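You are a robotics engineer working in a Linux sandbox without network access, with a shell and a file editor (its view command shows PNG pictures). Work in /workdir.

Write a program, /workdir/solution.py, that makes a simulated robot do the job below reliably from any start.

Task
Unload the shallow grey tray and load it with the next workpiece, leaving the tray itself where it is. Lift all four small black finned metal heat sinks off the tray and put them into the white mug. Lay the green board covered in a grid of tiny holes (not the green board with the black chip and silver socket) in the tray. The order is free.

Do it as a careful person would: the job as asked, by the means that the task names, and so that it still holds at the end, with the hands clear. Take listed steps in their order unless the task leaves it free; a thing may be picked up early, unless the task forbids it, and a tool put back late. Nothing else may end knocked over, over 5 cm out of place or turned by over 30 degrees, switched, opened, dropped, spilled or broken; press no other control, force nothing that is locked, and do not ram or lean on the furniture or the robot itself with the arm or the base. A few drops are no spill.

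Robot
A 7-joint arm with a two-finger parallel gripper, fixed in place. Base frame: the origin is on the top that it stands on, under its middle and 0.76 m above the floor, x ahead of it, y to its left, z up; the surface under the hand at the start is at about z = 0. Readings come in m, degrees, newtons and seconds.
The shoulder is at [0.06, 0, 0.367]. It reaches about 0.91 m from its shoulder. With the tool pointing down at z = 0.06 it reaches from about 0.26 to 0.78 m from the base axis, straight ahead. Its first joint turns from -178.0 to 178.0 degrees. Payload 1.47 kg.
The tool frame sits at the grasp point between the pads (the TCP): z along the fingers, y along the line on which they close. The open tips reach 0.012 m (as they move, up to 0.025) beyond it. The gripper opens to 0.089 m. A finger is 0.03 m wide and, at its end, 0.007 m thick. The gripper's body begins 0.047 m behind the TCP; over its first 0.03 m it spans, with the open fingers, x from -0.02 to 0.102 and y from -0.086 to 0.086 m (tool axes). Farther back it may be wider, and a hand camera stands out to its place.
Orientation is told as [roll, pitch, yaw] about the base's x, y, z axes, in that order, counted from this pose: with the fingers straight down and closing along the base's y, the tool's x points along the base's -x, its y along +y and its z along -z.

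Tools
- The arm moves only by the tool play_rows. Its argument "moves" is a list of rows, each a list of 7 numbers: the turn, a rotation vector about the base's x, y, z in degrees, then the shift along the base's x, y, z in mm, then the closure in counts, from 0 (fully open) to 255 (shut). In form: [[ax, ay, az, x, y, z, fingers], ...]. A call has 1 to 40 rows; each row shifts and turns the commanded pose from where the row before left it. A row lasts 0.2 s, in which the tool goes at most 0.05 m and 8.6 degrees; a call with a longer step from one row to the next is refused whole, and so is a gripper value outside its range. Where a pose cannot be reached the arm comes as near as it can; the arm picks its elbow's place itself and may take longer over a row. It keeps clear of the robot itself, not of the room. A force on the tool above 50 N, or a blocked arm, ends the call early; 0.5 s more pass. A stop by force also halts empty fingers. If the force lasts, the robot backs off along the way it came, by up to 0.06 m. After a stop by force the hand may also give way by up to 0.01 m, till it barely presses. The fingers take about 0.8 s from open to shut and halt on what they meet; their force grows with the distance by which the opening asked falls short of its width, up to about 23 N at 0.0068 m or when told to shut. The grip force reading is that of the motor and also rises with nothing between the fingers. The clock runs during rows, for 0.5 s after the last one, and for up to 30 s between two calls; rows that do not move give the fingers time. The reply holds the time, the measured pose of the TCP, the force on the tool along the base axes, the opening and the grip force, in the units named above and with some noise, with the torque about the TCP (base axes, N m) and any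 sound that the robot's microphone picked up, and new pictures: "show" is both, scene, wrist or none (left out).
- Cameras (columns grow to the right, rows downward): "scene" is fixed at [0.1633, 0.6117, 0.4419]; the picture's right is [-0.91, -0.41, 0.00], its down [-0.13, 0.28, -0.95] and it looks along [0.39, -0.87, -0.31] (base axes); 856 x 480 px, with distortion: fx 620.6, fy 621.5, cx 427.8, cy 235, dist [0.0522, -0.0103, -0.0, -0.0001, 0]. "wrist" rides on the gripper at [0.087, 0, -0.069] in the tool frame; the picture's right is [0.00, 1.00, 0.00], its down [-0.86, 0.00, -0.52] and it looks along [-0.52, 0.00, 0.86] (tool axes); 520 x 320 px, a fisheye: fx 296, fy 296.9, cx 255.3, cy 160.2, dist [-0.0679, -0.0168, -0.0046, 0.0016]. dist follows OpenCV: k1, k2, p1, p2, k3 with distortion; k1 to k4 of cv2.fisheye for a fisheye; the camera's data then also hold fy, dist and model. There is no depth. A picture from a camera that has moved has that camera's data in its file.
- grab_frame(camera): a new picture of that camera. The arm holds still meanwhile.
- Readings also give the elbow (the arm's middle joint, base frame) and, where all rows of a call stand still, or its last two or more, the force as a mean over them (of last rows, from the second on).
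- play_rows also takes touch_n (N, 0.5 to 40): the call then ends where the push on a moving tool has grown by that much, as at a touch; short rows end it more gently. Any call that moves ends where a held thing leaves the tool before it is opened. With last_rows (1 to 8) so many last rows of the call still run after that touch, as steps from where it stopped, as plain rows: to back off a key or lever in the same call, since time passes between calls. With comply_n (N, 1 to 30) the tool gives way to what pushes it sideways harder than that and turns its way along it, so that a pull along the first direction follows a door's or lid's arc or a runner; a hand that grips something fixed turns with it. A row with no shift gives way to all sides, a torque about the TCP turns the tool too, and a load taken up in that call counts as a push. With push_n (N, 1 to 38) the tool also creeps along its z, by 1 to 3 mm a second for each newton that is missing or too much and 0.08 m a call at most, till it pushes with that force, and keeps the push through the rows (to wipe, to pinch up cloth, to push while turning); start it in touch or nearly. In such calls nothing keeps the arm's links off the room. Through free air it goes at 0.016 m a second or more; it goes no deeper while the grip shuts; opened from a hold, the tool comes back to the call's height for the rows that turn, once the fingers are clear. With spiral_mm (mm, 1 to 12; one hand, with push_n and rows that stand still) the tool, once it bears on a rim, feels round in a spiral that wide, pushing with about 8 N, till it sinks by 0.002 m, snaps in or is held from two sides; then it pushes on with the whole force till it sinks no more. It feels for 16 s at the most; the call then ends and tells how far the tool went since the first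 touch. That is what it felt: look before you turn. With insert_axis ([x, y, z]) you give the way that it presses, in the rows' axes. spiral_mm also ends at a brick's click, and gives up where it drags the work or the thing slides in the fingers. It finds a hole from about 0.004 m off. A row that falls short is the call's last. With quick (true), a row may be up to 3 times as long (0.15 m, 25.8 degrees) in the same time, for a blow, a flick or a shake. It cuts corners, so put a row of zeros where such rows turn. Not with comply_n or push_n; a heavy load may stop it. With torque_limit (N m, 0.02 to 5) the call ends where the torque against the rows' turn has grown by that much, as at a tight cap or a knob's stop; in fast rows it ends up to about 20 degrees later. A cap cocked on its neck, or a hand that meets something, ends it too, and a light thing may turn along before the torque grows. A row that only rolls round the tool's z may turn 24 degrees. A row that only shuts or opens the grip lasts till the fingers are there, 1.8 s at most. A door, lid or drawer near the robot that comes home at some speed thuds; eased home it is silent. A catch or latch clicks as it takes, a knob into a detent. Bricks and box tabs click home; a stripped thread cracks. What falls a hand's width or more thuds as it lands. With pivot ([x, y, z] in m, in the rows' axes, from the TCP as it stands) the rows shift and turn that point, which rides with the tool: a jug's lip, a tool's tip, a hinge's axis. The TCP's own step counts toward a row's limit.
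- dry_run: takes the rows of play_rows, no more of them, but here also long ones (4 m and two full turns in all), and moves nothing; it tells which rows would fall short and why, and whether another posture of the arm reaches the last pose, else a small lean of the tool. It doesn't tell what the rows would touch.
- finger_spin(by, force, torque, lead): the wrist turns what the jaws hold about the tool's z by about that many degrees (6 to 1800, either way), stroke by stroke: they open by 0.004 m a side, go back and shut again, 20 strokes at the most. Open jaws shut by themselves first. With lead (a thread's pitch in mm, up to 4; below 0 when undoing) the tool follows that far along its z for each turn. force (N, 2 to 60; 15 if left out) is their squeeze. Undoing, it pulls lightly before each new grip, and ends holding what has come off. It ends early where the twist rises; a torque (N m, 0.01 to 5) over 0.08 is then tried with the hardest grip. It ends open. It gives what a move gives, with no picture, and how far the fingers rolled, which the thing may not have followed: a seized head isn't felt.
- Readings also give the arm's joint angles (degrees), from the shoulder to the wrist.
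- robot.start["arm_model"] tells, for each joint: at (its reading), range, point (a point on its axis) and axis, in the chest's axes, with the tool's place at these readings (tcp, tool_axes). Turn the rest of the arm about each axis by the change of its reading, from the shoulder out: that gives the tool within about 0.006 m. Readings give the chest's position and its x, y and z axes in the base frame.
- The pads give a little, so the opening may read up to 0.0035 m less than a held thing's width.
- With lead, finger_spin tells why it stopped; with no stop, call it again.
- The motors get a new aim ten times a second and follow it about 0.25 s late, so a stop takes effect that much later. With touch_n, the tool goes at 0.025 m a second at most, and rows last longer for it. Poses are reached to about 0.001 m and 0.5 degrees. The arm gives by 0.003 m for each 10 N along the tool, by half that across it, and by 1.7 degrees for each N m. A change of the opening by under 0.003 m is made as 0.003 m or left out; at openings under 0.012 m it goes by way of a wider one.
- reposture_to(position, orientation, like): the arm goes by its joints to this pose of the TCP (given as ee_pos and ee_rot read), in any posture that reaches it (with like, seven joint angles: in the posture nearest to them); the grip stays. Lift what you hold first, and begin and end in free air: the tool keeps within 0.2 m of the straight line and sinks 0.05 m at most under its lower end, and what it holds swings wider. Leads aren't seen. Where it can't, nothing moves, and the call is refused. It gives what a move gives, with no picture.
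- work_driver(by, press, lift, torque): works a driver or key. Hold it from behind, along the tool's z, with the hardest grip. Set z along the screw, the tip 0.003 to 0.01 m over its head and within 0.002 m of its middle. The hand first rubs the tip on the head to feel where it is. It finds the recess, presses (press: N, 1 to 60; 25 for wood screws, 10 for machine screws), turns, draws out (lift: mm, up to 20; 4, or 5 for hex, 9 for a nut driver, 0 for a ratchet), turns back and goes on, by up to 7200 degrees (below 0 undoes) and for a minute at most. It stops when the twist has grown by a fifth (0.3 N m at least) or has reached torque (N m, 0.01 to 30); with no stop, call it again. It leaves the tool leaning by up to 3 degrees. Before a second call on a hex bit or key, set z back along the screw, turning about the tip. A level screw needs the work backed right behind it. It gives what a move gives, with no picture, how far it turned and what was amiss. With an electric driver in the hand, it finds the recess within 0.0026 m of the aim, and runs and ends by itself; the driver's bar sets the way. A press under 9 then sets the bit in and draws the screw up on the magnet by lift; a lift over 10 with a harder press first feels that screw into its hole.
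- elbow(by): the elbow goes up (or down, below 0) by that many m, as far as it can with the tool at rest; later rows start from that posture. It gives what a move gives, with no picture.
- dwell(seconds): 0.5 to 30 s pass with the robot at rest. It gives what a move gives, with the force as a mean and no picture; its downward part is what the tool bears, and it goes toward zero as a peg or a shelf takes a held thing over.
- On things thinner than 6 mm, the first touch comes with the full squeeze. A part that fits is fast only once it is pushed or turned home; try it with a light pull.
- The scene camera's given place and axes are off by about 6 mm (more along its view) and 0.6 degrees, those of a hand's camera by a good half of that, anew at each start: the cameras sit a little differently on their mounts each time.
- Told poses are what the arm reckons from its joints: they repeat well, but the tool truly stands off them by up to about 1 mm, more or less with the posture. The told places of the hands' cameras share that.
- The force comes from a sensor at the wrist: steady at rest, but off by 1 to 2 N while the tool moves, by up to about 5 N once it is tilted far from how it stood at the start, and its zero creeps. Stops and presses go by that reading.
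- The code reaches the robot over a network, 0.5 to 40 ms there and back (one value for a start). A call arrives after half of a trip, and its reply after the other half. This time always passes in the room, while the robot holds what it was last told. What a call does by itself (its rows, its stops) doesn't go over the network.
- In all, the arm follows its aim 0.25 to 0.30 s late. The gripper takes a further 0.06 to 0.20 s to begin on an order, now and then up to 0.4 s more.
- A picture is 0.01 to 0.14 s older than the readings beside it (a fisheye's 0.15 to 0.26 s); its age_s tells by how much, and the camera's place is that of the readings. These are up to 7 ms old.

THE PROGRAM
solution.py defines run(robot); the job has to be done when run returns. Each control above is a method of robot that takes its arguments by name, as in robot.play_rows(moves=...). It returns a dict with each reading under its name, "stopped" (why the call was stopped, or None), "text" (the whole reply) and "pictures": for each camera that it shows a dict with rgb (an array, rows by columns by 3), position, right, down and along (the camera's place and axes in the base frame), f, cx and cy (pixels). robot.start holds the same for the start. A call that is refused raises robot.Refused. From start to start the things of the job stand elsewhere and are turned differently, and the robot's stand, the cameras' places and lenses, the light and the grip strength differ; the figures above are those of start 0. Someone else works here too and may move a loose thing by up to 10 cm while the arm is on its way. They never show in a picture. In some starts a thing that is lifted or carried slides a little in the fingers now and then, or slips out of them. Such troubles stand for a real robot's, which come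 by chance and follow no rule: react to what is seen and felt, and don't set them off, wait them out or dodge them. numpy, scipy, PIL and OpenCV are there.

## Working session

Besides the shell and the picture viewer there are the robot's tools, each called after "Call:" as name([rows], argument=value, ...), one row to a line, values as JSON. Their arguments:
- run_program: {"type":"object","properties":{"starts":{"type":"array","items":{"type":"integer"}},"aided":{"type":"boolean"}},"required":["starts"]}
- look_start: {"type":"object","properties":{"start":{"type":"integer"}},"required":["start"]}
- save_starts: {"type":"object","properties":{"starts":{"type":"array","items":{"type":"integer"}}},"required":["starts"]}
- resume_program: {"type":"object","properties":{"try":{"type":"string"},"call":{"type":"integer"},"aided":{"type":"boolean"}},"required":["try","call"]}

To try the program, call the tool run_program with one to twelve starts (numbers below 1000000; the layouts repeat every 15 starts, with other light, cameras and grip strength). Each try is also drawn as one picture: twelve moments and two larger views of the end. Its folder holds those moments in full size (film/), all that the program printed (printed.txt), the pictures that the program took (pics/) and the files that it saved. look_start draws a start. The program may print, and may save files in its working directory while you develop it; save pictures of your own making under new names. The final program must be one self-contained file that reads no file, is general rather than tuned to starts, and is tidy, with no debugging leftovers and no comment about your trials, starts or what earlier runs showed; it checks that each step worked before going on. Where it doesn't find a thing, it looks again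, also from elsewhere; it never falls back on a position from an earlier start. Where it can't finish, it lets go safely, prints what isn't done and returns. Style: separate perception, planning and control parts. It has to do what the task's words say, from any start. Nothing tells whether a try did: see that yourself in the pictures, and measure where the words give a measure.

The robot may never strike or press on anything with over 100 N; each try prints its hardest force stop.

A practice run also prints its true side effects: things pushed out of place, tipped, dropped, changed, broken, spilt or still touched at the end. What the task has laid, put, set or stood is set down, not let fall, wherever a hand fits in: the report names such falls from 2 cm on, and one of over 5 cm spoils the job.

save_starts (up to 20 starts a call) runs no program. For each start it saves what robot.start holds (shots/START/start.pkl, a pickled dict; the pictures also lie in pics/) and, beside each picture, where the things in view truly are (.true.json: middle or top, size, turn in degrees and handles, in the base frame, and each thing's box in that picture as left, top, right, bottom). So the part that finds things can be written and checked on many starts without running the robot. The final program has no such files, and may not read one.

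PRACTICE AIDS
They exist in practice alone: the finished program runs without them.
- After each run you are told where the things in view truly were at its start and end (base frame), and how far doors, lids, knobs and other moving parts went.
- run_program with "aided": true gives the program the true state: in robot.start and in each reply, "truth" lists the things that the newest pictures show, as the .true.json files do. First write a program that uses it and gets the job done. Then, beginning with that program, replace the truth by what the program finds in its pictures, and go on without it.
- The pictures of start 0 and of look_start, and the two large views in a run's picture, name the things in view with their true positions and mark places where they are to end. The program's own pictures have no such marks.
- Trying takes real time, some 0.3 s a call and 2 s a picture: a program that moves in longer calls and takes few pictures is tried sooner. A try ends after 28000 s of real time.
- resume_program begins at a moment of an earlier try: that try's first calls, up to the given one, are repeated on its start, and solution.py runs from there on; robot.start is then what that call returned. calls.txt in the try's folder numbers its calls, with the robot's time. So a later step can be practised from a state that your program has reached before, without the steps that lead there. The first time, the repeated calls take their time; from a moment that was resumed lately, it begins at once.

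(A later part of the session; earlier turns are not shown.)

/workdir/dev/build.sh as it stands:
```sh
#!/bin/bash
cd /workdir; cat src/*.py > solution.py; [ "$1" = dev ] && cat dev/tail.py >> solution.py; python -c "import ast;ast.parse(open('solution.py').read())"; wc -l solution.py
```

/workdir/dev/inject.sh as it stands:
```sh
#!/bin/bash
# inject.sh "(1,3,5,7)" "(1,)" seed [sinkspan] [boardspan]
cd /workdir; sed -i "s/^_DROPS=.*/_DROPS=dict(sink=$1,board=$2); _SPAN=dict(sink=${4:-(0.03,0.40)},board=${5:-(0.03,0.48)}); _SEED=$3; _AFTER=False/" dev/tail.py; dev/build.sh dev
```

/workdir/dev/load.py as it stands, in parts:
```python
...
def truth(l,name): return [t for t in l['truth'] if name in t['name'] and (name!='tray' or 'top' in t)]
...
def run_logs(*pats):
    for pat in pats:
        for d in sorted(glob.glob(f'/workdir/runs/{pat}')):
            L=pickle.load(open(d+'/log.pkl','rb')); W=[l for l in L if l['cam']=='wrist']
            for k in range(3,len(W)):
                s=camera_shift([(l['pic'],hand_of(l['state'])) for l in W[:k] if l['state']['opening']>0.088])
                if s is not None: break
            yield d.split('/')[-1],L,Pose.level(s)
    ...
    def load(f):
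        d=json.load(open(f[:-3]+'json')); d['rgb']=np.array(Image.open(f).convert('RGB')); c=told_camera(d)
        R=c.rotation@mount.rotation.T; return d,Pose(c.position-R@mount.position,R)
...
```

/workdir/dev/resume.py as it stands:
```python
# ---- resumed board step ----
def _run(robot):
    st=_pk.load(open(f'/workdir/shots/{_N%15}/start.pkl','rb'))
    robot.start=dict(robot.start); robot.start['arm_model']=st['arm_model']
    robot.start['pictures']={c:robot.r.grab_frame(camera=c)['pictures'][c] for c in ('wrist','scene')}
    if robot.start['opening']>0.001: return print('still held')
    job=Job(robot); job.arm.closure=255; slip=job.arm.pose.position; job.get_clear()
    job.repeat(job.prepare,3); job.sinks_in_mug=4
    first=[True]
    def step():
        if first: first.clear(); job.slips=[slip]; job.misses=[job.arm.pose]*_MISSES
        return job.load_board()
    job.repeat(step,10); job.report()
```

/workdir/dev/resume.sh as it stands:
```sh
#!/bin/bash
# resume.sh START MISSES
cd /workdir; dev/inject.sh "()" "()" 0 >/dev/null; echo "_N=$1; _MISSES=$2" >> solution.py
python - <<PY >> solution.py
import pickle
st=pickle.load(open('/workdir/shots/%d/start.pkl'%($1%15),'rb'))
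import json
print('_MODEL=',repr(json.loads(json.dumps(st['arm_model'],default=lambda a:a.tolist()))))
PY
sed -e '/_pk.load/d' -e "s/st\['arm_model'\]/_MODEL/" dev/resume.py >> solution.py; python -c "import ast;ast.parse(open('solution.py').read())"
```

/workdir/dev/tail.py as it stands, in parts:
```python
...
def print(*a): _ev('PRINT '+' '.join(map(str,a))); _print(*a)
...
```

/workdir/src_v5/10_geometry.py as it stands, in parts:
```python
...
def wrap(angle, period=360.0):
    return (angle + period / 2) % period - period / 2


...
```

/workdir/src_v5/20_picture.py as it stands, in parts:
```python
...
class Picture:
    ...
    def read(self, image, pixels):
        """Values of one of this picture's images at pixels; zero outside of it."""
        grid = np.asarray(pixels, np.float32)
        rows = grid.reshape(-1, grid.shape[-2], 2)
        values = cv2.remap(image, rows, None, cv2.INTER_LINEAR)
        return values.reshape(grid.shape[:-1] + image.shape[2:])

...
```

Call:
resume_program(try="033_start214", call=428, aided=true)

```text
start 214: the program ran to its end; ended at 773 s after 54 calls; force stops 0; side effects: none; picture: runs/034_start214/film.png
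truly, at the start (base frame, m): heat sink middle [0.53, 0.043, 0.012], turned 180.0 degrees; mug middle [0.645, -0.269, 0.048], turned -30.0 degrees; heat sink middle [0.53, 0.008, 0.012], turned 180.0 degrees; heat sink middle [0.53, -0.028, 0.012], turned 180.0 degrees; heat sink middle [0.53, -0.063, 0.012], turned 180.0 degrees; perforated prototyping board middle [0.897, -0.021, 0.013], turned -172.0 degrees; grey battery tray top [0.53, -0.01, 0.003], turned -90.0 degrees; enter key middle [0.279, -0.247, 0.022], slid to -0.0 (shut 0.0, open 0.002); laptop lid middle [0.393, -0.397, 0.138], turned to 106.0 degrees (shut 0.0, open 125.0); laptop power button middle [0.264, -0.33, 0.022], slid to -0.0 (shut 0.0, open 0.002); transistor bag middle [0.15, -0.207, 0.005]; black laptop middle [0.401, -0.242, 0.011], turned -134.0 degrees; laptop charger mains plug middle [0.17, -0.453, 0.1], turned 180.0 degrees; board power switch middle [0.057, -0.241, 0.022], slid to 0.0 (shut 0.0, open 0.012); red usb stick middle [0.184, -0.366, 0.004], turned -165.0 degrees; blue nine volt battery middle [0.06, -0.347, 0.041], turned -177.0 degrees
truly, at the end (base frame, m): mug middle [0.645, -0.269, 0.048], turned -30.0 degrees; heat sink middle [0.631, -0.26, 0.063], turned -92.0 degrees; perforated prototyping board middle [0.53, -0.011, 0.011], turned -95.0 degrees; grey battery tray top [0.532, -0.012, 0.003], turned -95.0 degrees; grey battery tray middle [0.532, -0.012, 0.006], turned -95.0 degrees; battery holder bag middle [0.626, -0.125, 0.008], turned 13.0 degrees; white mini breadboard middle [0.693, -0.043, 0.006], turned -176.0 degrees; buzzer bag middle [0.702, 0.011, 0.006], turned -89.0 degrees; blue case latch middle [0.735, 0.05, 0.036], turned to 24.0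 degrees (shut 0.0, open 168.0); clear parts case middle [0.733, -0.014, 0.019], turned -173.0 degrees; jumper wire bag middle [0.756, -0.098, 0.023], turned -173.0 degrees; tilt sensor bag middle [0.761, -0.004, 0.004], turned 87.0 degrees; push button bag middle [0.776, 0.025, 0.006], turned -70.0 degrees; usb lead bag middle [0.762, -0.128, 0.027], turned -173.0 degrees; parts case lid middle [0.756, -0.131, 0.015], turned to 191.4 degrees (shut 0.0, open 194.0); micro servo bag middle [0.787, -0.104, 0.032], turned -91.0 degrees
truly, parts that move: enter key slides from 0 (shut) to 2 (open) mm: -0 at the start, -0 to -0 on the way, -0 at the end; laptop lid turns from 0 (shut) to 125 (open) degrees: 106 at the start, 106 to 106 on the way, 106 at the end; laptop power button slides from 0 (shut) to 2 (open) mm: -0 at the start, -0 to -0 on the way, -0 at the end; board power switch slides from 0 (shut) to 12 (open) mm: 0 at the start, 0 to 0 on the way, 0 at the end; blue case latch turns from 0 (shut) to 168 (open) degrees: 24 at the start, 24 to 24 on the way, 24 at the end; parts case lid turns from 0 (shut) to 194 (open) degrees: 191.4 at the start, 191.4 to 191.4 on the way, 191.4 at the end; brown box flap turns from 0 (shut) to 150 (open) degrees: -0 at the start, -0 to -0 on the way, -0 at the end
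The perforated board is in the tray, but it lies face down.
```

```bash
cd /workdir && grep -h "PRINT\|drag_poses\|choose" runs/034_start214/events.txt | cut -c1-200; dev/resume.sh 212 2
```

```text
[29 t730 p9] choose -> G(P(0.7588,-0.0215,0.0292 y99 t0) o0.065 c8.90)
[32 t745 p10] choose -> G(P(0.7603,-0.0217,0.0326 y99 t0) o0.065 c8.22)
[52 t772 p13] PRINT The perforated board is in the tray, but it lies face down.
```

Call:
resume_program(try="033_start212", call=445, aided=true)

```text
start 212: the program ran to its end; ended at 837 s after 78 calls; force stops 0; side effects: none; picture: runs/035_start212/film.png
truly, at the start (base frame, m): heat sink middle [0.53, 0.043, 0.012], turned 180.0 degrees; mug middle [0.645, -0.269, 0.048], turned -30.0 degrees; heat sink middle [0.53, 0.008, 0.012], turned 180.0 degrees; heat sink middle [0.53, -0.028, 0.012], turned 180.0 degrees; heat sink middle [0.53, -0.063, 0.012], turned 180.0 degrees; perforated prototyping board middle [0.897, -0.021, 0.013], turned -172.0 degrees; grey battery tray top [0.53, -0.01, 0.003], turned -90.0 degrees
truly, at the end (base frame, m): mug middle [0.646, -0.269, 0.048], turned -31.0 degrees; heat sink middle [0.631, -0.258, 0.063], turned 179.0 degrees; perforated prototyping board middle [0.548, -0.012, 0.011], turned -180.0 degrees; grey battery tray top [0.546, -0.01, 0.003], turned -91.0 degrees; grey battery tray middle [0.546, -0.01, 0.006], turned -91.0 degrees; white mini breadboard middle [0.696, -0.037, 0.007], turned -178.0 degrees; buzzer bag middle [0.699, 0.012, 0.009], turned -87.0 degrees; battery holder bag middle [0.631, -0.134, 0.008], turned 7.0 degrees; blue case latch middle [0.742, 0.055, 0.04], turned to 24.0 degrees (shut 0.0, open 168.0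); clear parts case middle [0.736, -0.009, 0.021], turned -176.0 degrees; tilt sensor bag middle [0.764, -0.001, 0.006], turned 84.0 degrees; jumper wire bag middle [0.758, -0.105, 0.021], turned -177.0 degrees; push button bag middle [0.784, 0.026, 0.009], turned -67.0 degrees; parts case lid middle [0.755, -0.127, 0.014], turned to 188.9 degrees (shut 0.0, open 194.0); usb lead bag middle [0.761, -0.133, 0.025], turned -173.0 degrees; 220 ohm resistor bag middle [0.706, -0.2, 0.019], turned -132.0 degrees
truly, parts that move: blue case latch turns from 0 (shut) to 168 (open) degrees: 24 at the start, 24 to 24 on the way, 24 at the end; parts case lid turns from 0 (shut) to 194 (open) degrees: 191.4 at the start, 188.9 to 191.4 on the way, 188.9 at the end; brown box flap turns from 0 (shut) to 150 (open) degrees: -0 at the start, -0 to -0 on the way, -0 at the end
```

```bash
cd /workdir && grep -h "PRINT\|drag_poses\|choose\|find_trays" runs/035_start212/events.txt | cut -c1-200
```

```text
[2 t713 p0] find_trays -> []
[6 t720 p1] find_trays -> [P(0.5416,-0.0078,0.0026 y89 t0)]
[9 t722 p2] find_trays -> [P(0.5408,-0.0071,0.0012 y88 t0)]
[16 t730 p5] find_trays -> [P(0.5405,-0.0092,0.0000 y89 t0) P(0.5401,-0.0284,0.0000 y89 t0)]
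[28 t744 p9] drag_poses -> [P(0.6092,-0.0201,0.0328 y-0 t0) P(0.6092,-0.0501,0.0328 y-0 t0)]
[40 t778 p10] find_trays -> [P(0.5406,-0.0092,0.0000 y89 t0) P(0.5403,-0.0271,0.0000 y89 t0)]
[53 t792 p14] choose -> G(P(0.6339,-0.0670,0.0352 y90 t8) o0.014 c1.37)
[56 t807 p15] choose -> G(P(0.6395,-0.0658,0.0327 y90 t0) o0.014 c2.21)
[76 t837 p18] find_trays -> [P(0.5459,-0.0098,0.0000 y89 t0) P(0.5456,-0.0292,0.0000 y89 t0)]
```

View /workdir/runs/035_start212/film.png

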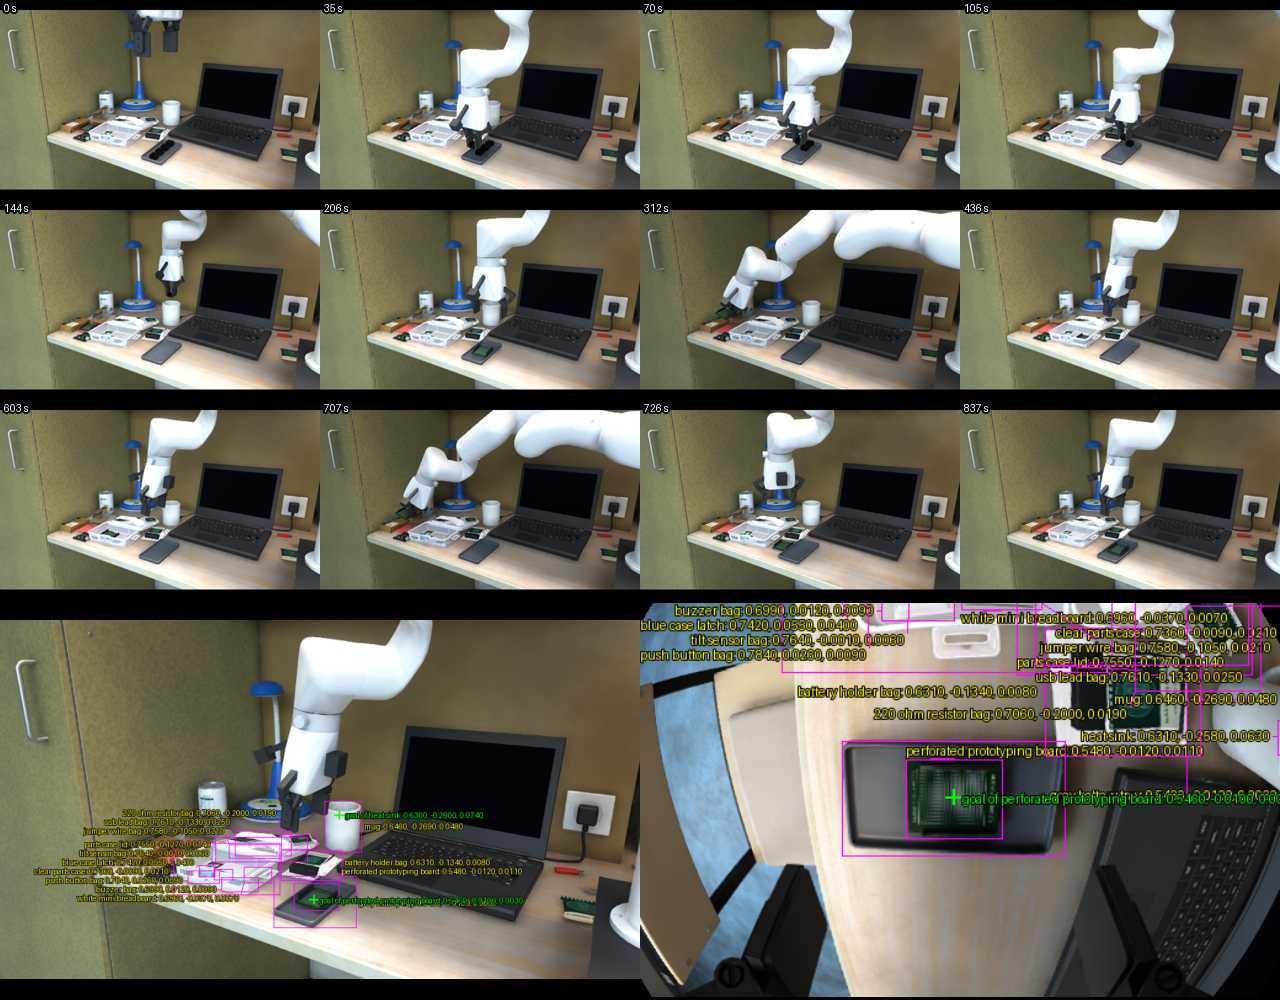

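```bash
cd /workdir && cat dev/load.py | head -60; cat > /tmp/t.py <<'E'
exec(open('dev/load.py').read())
import glob,os
names=[os.path.basename(d) for d in sorted(glob.glob('runs/01[5-8]_*')+glob.glob('runs/02[12]_*')+glob.glob('runs/033_*')+glob.glob('runs/035_*'))]
for name,L,err in run_logs(*names):
    prev=None; out=[]
    for i,l in enumerate(L):
        T=[t for t in truth(l,'grey battery tray') ]
        if not T: continue
        t=T[0]; p=np.array((t.get('centre') or t.get('top'))[:2]); y=t['yaw']
        if prev is not None and (np.linalg.norm(p-prev[0])>0.0015 or abs(wrap(y-prev[1]))>1.5): out.append(f"{i}:{prev[2]}>{l['tag']} {np.round(1000*(p-prev[0])).astype(int).tolist()} {wrap(y-prev[1]):.0f}")
        prev=(p,y,l['tag'])
    print(name,out)
E
python /tmp/t.py 2>&1 | cut -c1-330
```

```text
import glob,pickle,json,time,sys
for f in sorted(glob.glob('/workdir/src/*.py')): exec(compile(open(f).read(),f,'exec'))
np.set_printoptions(precision=3,suppress=True,linewidth=200)
def hand_of(s): return Pose(np.array(s['ee_pos']),Rotation.from_euler('xyz',s['ee_rot'],degrees=True).as_matrix()@TOOL_DOWN)
def pic_of(l,err=None,hide=True):
    cam=told_camera(l['pic'])
    if l['cam']=='scene': return Picture(l['pic'],cam,0.004)
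    if err is not None: cam=Pose(cam.to_world(err.position),cam.rotation@err.rotation)
    p=Picture(l['pic'],cam)
    if hide:
        for c in finger_boxes(l['state']['opening']): p.hide(hand_of(l['state']).to_world(c))
    return p
def truth(l,name): return [t for t in l['truth'] if name in t['name'] and (name!='tray' or 'top' in t)]
def rgb8(p): return np.clip(255*p.rgb**.7,0,255).astype(np.uint8)
def sheet(ims,cols,path='/tmp/c.png'):
    ims=list(ims)
    while len(ims)%cols: ims.append(ims[0]*0)
    cv2.imwrite(path,np.vstack([np.hstack(ims[i:i+cols]) for i in range(0,len(ims),cols)])[...,::-1])
def crop(p,pts,size=300,margin=12,col=(255,255,0),extra=None):
    px=p.project(pts); c=(px.min(0)+px.max(0))/2; h=(px.max(0)-px.min(0)).max()/2+margin; k=size/(2*h)
    M=np.array([[k,0,size/2-k*c[0]],[0,k,size/2-k*c[1]]]); im=cv2.warpAffine(rgb8(p),M,(size,size),flags=cv2.INTER_CUBIC)
    for q in px@M[:,:2].T+M[:,2]: cv2.circle(im,tuple(int(round(v*16)) for v in q),14,col,-1,cv2.LINE_AA,4)
    if extra: cv2.putText(im,extra,(4,16),0,.5,(255,0,255),2)
    return im
def shift_of(L):
    return Pose.level(camera_shift([(l['pic'],hand_of(l['state'])) for l in L[:4]]))
def mugc(m): return at_height(np.array(m['centre'])-0.019*heading(m['yaw']),0)
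def old_logs(): return {n:pickle.load(open(f'/workdir/runs/007_start{n}/log.pkl','rb')) for n in (0,1,3,4,5,6,7,8)}
def start_truth(n):
    T=[]
    for c in ('scene','wrist'):
        d=json.load(open(f'/workdir/shots/{n}/pics/000_{c}.true.json')); T+=d if isinstance(d,list) else d['things']
    return dict(truth=T)
def run_logs(*pats):
    for pat in pats:
        for d in sorted(glob.glob(f'/workdir/runs/{pat}')):
            L=pickle.load(open(d+'/log.pkl','rb')); W=[l for l in L if l['cam']=='wrist']
            for k in range(3,len(W)):
                s=camera_shift([(l['pic'],hand_of(l['state'])) for l in W[:k] if l['state']['opening']>0.088])
                if s is not None: break
            yield d.split('/')[-1],L,Pose.level(s)
def true_tray(l):
    T=truth(l,'tray'); return Pose.level(at_height(T[0]['top'],0),T[0]['yaw']) if T else None
def folder_pictures(name,numbers):
    """pictures of an unaided run (fingers open), with the camera measured"""
    from PIL import Image
    s=pickle.load(open('/workdir/shots/0/start.pkl','rb')); mount=told_camera(s['pictures']['wrist']).seen_from(hand_of(s))
    def load(f):
        d=json.load(open(f[:-3]+'json')); d['rgb']=np.array(Image.open(f).convert('RGB')); c=told_camera(d)
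        R=c.rotation@mount.rotation.T; return d,Pose(c.position-R@mount.position,R)
    fs=sorted(glob.glob(f'/workdir/runs/{name}/pics/*_wrist.png'))
    for k in range(4,8):
        shift=camera_shift([load(f) for f in fs[1:k]])
        if shift is not None: break
    out=[]
    for n in numbers:
        d,h=load(f'/workdir/runs/{name}/pics/{n:03d}_wrist.png'); c=told_camera(d); p=Picture(d,c.shifted(c.rotation@shift))
        for b in finger_boxes(0.0888): p.hide(h.to_world(b))
        out.append(p)
    return out
015_start1 []
015_start19 []
015_start20 []
015_start21 []
015_start22 []
015_start23 []
015_start24 []
015_start25 []
015_start26 []
015_start27 []
015_start28 ['30:lay_board>look_at_tray [-2, 0] 0']
015_start45 []
016_start46 []
016_start47 ['46:lay_board>look_at_tray [-2, 0] 0']
016_start48 ['39:lay_board>look_at_tray [2, 2] 0']
016_start49 []
016_start50 []
016_start51 []
016_start53 []
016_start60 []
017_start50 []
017_start61 ['55:lay_board>look_at_tray [2, 2] 0']
017_start62 ['17:pick_sink>aim_at_mug [3, 1] 1']
017_start63 ['18:pick_sink>aim_at_mug [-4, 6] 0']
017_start64 []
017_start66 []
017_start75 ['25:pick_sink>look_at_tray [-8, 1] -1']
017_start90 []
018_start105 []
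018_start63 []
018_start68 []
018_start70 []
021_start200 ['84:aim_at_tray>look_at_tray [-2, -2] 0', '98:pick_board>aim_at_tray [0, 5] 1']
021_start201 ['30:aim_at_tray>look_at_tray [-2, 0] 0', '52:pick_board>look_at_tray [2, 0] 0', '147:pick_board>aim_at_tray [-1, 10] 1']
021_start202 []
021_start203 ['39:pick_board>look_at_tray [2, 0] 0', '46:pick_board>look_at_tray [3, 0] 1']
021_start204 []
021_start210 ['84:pick_sink>aim_at_mug [-2, 1] -1', '179:pick_sink>look_at_tray [-16, 0] 1']
022_start202 ['69:aim_at_tray>look_at_tray [-2, -2] 0', '83:pick_board>look_at_tray [-1, 2] 2']
022_start203 ['46:pick_board>look_at_tray [5, 0] 0', '54:aim_at_tray>look_at_tray [-2, 0] 0', '61:pick_board>look_at_tray [2, 0] 0', '84:aim_at_tray>look_at_tray [-2, 0] 0', '91:pick_board>look_at_tray [5, 2] 0']
022_start205 ['45:aim_at_tray>look_at_tray [-4, 0] -1', '52:pick_board>look_at_tray [2, -1] 0', '60:aim_at_tray>look_at_tray [-2, 0] 0', '75:aim_at_tray>look_at_tray [2, 0] 0']
022_start206 ['33:aim_at_tray>look_at_tray [-2, -2] 0', '40:pick_board>look_at_tray [-5, -4] 0']
022_start210 ['68:aim_at_tray>look_at_tray [2, 0] 0']
022_start225 ['30:aim_at_tray>look_at_tray [-4, 0] 0', '52:pick_board>look_at_tray [2, -1] 1', '60:aim_at_tray>look_at_tray [-2, 1] -1', '67:pick_board>look_at_tray [2, -1] 0']
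033_start211 ['45:aim_at_tray>look_at_tray [-1, -2] 0']
033_start212 ['59:pick_board>look_at_tray [6, 0] 0', '97:pick_board>look_at_tray [2, 0] 0', '116:survey>look_at_tray [-23, 0] 6', '123:pick_board>aim_at_tray [-4, 1] -2', '131:pick_board>look_at_tray [3, 0] -1', '139:aim_at_tray>look_at_tray [2, 0] 0']
033_start213 ['51:pick_board>aim_at_tray [-8, -5] -2', '52:aim_at_tray>look_at_tray [4, 4] 0']
033_start214 ['39:pick_board>look_at_tray [2, 0] 0', '54:pick_board>look_at_tray [-8, -2] -5', '77:aim_at_tray>look_at_tray [2, 0] 0', '92:pick_board>look_at_tray [5, 0] 0']
033_start216 ['46:aim_at_tray>look_at_tray [2, 0] 0']
033_start218 ['61:aim_at_tray>look_at_tray [-4, 0] 0', '76:aim_at_tray>look_at_tray [3, 0] 0', '98:pick_board>look_at_tray [2, 0] 1', '105:pick_board>aim_at_tray [-5, 1] -2']
033_start240 ['46:aim_at_tray>look_at_tray [2, 0] 0']
035_start212 ['18:aim_at_tray>look_at_tray [5, 0] 0']
```

```bash
cd /workdir && dev/resume.sh 206 0
```

```text
(no output)
```

Call:
resume_program(try="022_start206", call=292, aided=true)

```text
start 206: the program ran to its end; ended at 542 s after 58 calls; force stops 0; side effects: none; picture: runs/036_start206/film.png
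truly, at the start (base frame, m): heat sink middle [0.309, 0.37, 0.012], turned -135.0 degrees; mug middle [0.611, 0.231, 0.048], turned 15.0 degrees; heat sink middle [0.334, 0.345, 0.012], turned -135.0 degrees; heat sink middle [0.359, 0.32, 0.012], turned -135.0 degrees; heat sink middle [0.384, 0.295, 0.012], turned -135.0 degrees; perforated prototyping board middle [0.613, 0.585, 0.013], turned -126.0 degrees; grey battery tray top [0.346, 0.332, 0.003], turned -45.0 degrees; grey battery tray middle [0.346, 0.332, 0.006], turned -45.0 degrees; battery holder bag middle [0.496, 0.319, 0.008], turned 58.0 degrees; blue case latch middle [0.448, 0.52, 0.036], turned to 24.0 degrees (shut 0.0, open 168.0); white mini breadboard middle [0.484, 0.425, 0.006], turned -131.0 degrees; buzzer bag middle [0.456, 0.472, 0.006], turned -42.0 degrees; clear parts case middle [0.493, 0.473, 0.019], turned -128.0 degrees; jumper wire bag middle [0.568, 0.43, 0.023], turned -128.0 degrees; black laptop middle [0.419, 0.077, 0.011], turned -89.0 degrees; tilt sensor bag middle [0.504, 0.499, 0.004], turned 131.0 degrees
truly, at the end (base frame, m): mug middle [0.61, 0.231, 0.048], turned 16.0 degrees; heat sink middle [0.592, 0.226, 0.063], turned -131.0 degrees; perforated prototyping board middle [0.337, 0.326, 0.011], turned -44.0 degrees; grey battery tray top [0.338, 0.325, 0.003], turned -45.0 degrees; grey battery tray middle [0.338, 0.325, 0.006], turned -45.0 degrees; battery holder bag middle [0.496, 0.319, 0.008], turned 58.0 degrees; buzzer bag middle [0.444, 0.463, 0.006], turned -45.0 degrees; white mini breadboard middle [0.486, 0.428, 0.006], turned -127.0 degrees; blue case latch middle [0.449, 0.52, 0.036], turned to 24.0 degrees (shut 0.0, open 168.0);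 clear parts case middle [0.493, 0.473, 0.019], turned -128.0 degrees; tilt sensor bag middle [0.504, 0.499, 0.004], turned 130.0 degrees; jumper wire bag middle [0.569, 0.43, 0.023], turned -128.0 degrees; usb lead bag middle [0.593, 0.413, 0.027], turned -128.0 degrees; push button bag middle [0.502, 0.533, 0.006], turned -13.0 degrees; parts case lid middle [0.592, 0.408, 0.015], turned to 191.4 degrees (shut 0.0, open 194.0); 220 ohm resistor bag middle [0.605, 0.322, 0.02], turned -86.0 degrees
truly, parts that move: blue case latch turns from 0 (shut) to 168 (open) degrees: 24 at the start, 24 to 24 on the way, 24 at the end; parts case lid turns from 0 (shut) to 194 (open) degrees: 191.4 at the start, 191.4 to 191.4 on the way, 191.4 at the end; brown box flap turns from 0 (shut) to 150 (open) degrees: -0 at the start, -0 to -0 on the way, -0 at the end
The perforated board is in the tray, but it lies face down.
```

```bash
cd /workdir && dev/resume.sh 225 0
```

```text
(no output)
```

Call:
resume_program(try="022_start225", call=314, aided=true)

```text
start 225: the program ran to its end; ended at 729 s after 137 calls; force stops 0; side effects: none; picture: runs/037_start225/film.png
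truly, at the start (base frame, m): heat sink middle [0.43, 0.043, 0.012], turned 180.0 degrees; mug middle [0.546, -0.269, 0.048], turned -30.0 degrees; heat sink middle [0.43, 0.008, 0.012], turned 180.0 degrees; heat sink middle [0.43, -0.028, 0.012], turned 180.0 degrees; heat sink middle [0.438, -0.069, 0.012], turned 176.0 degrees; perforated prototyping board middle [0.797, -0.02, 0.013], turned -171.0 degrees; grey battery tray top [0.43, -0.01, 0.003], turned -90.0 degrees; micro servo bag middle [0.687, -0.103, 0.032], turned -91.0 degrees; jumper wire bag middle [0.656, -0.098, 0.023], turned -173.0 degrees; usb lead bag middle [0.662, -0.127, 0.027], turned -173.0 degrees; blue case latch middle [0.635, 0.051, 0.036], turned to 24.0 degrees (shut 0.0, open 168.0); clear parts case middle [0.633, -0.014, 0.019], turned -173.0 degrees; parts case lid middle [0.656, -0.13, 0.015], turned to 191.4 degrees (shut 0.0, open 194.0); light sensor bag middle [0.7, -0.035, 0.004], turned 6.0 degrees; temperature sensor bag middle [0.701, -0.008, 0.006], turned 32.0 degrees; tilt sensor bag middle [0.659, -0.004, 0.004], turned 86.0 degrees
truly, at the end (base frame, m): mug middle [0.545, -0.269, 0.048], turned -30.0 degrees; heat sink middle [0.529, -0.255, 0.063], turned 178.0 degrees; perforated prototyping board middle [0.428, -0.013, 0.011], turned 179.0 degrees; grey battery tray top [0.428, -0.011, 0.003], turned -91.0 degrees; grey battery tray middle [0.428, -0.011, 0.006], turned -91.0 degrees; battery holder bag middle [0.522, -0.124, 0.008], turned 10.0 degrees; white mini breadboard middle [0.587, -0.029, 0.006], turned 179.0 degrees; buzzer bag middle [0.606, 0.022, 0.006], turned -92.0 degrees; blue case latch middle [0.635, 0.057, 0.036], turned to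 24.0 degrees (shut 0.0, open 168.0); clear parts case middle [0.628, -0.008, 0.019], turned -177.0 degrees; jumper wire bag middle [0.646, -0.099, 0.022], turned -176.0 degrees; tilt sensor bag middle [0.656, 0.001, 0.004], turned 82.0 degrees; parts case lid middle [0.643, -0.125, 0.015], turned to 191.4 degrees (shut 0.0, open 194.0); push button bag middle [0.669, 0.028, 0.006], turned -74.0 degrees; usb lead bag middle [0.648, -0.13, 0.025], turned -175.0 degrees; micro servo bag middle [0.677, -0.106, 0.031], turned -94.0 degrees
truly, parts that move: blue case latch turns from 0 (shut) to 168 (open) degrees: 24 at the start, 24 to 24 on the way, 24 at the end; parts case lid turns from 0 (shut) to 194 (open) degrees: 191.4 at the start, 191.4 to 191.4 on the way, 191.4 at the end; brown box flap turns from 0 (shut) to 150 (open) degrees: -0 at the start, -0 to -0 on the way, 0 at the end
Setback: the grasp missed.
Setback: the grasp missed.
```

```bash
cd /workdir && dev/build.sh && awk 'length>100' solution.py && python - <<'E'
import ast,re,collections
s=open('solution.py').read(); t=ast.parse(s)
words=collections.Counter(re.findall(r'[A-Za-z_][A-Za-z_0-9]*',s))
names=set()
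for n in ast.walk(t):
    if isinstance(n,(ast.FunctionDef,ast.ClassDef)): names.add(n.name)
    if isinstance(n,ast.Name) and isinstance(n.ctx,ast.Store): names.add(n.id)
    if isinstance(n,ast.Attribute) and isinstance(n.ctx,ast.Store): names.add(n.attr)
    if isinstance(n,ast.alias): names.add((n.asname or n.name))
print('once:',[n for n in names if words[n]<2])
for f in ast.walk(t):
    if isinstance(f,ast.FunctionDef):
        st={n.id for n in ast.walk(f) if isinstance(n,ast.Name) and isinstance(n.ctx,ast.Store)}|{a.arg for a in f.args.args}
        ld={n.id for n in ast.walk(f) if isinstance(n,ast.Name) and isinstance(n.ctx,ast.Load)}
        if st-ld-{'_','self'}: print(f.name,st-ld)
E
grep -n "open(\|truth\|pickle" solution.py; cp solution.py dev/solution_038.py
```

```text
1628 solution.py
once: []
```

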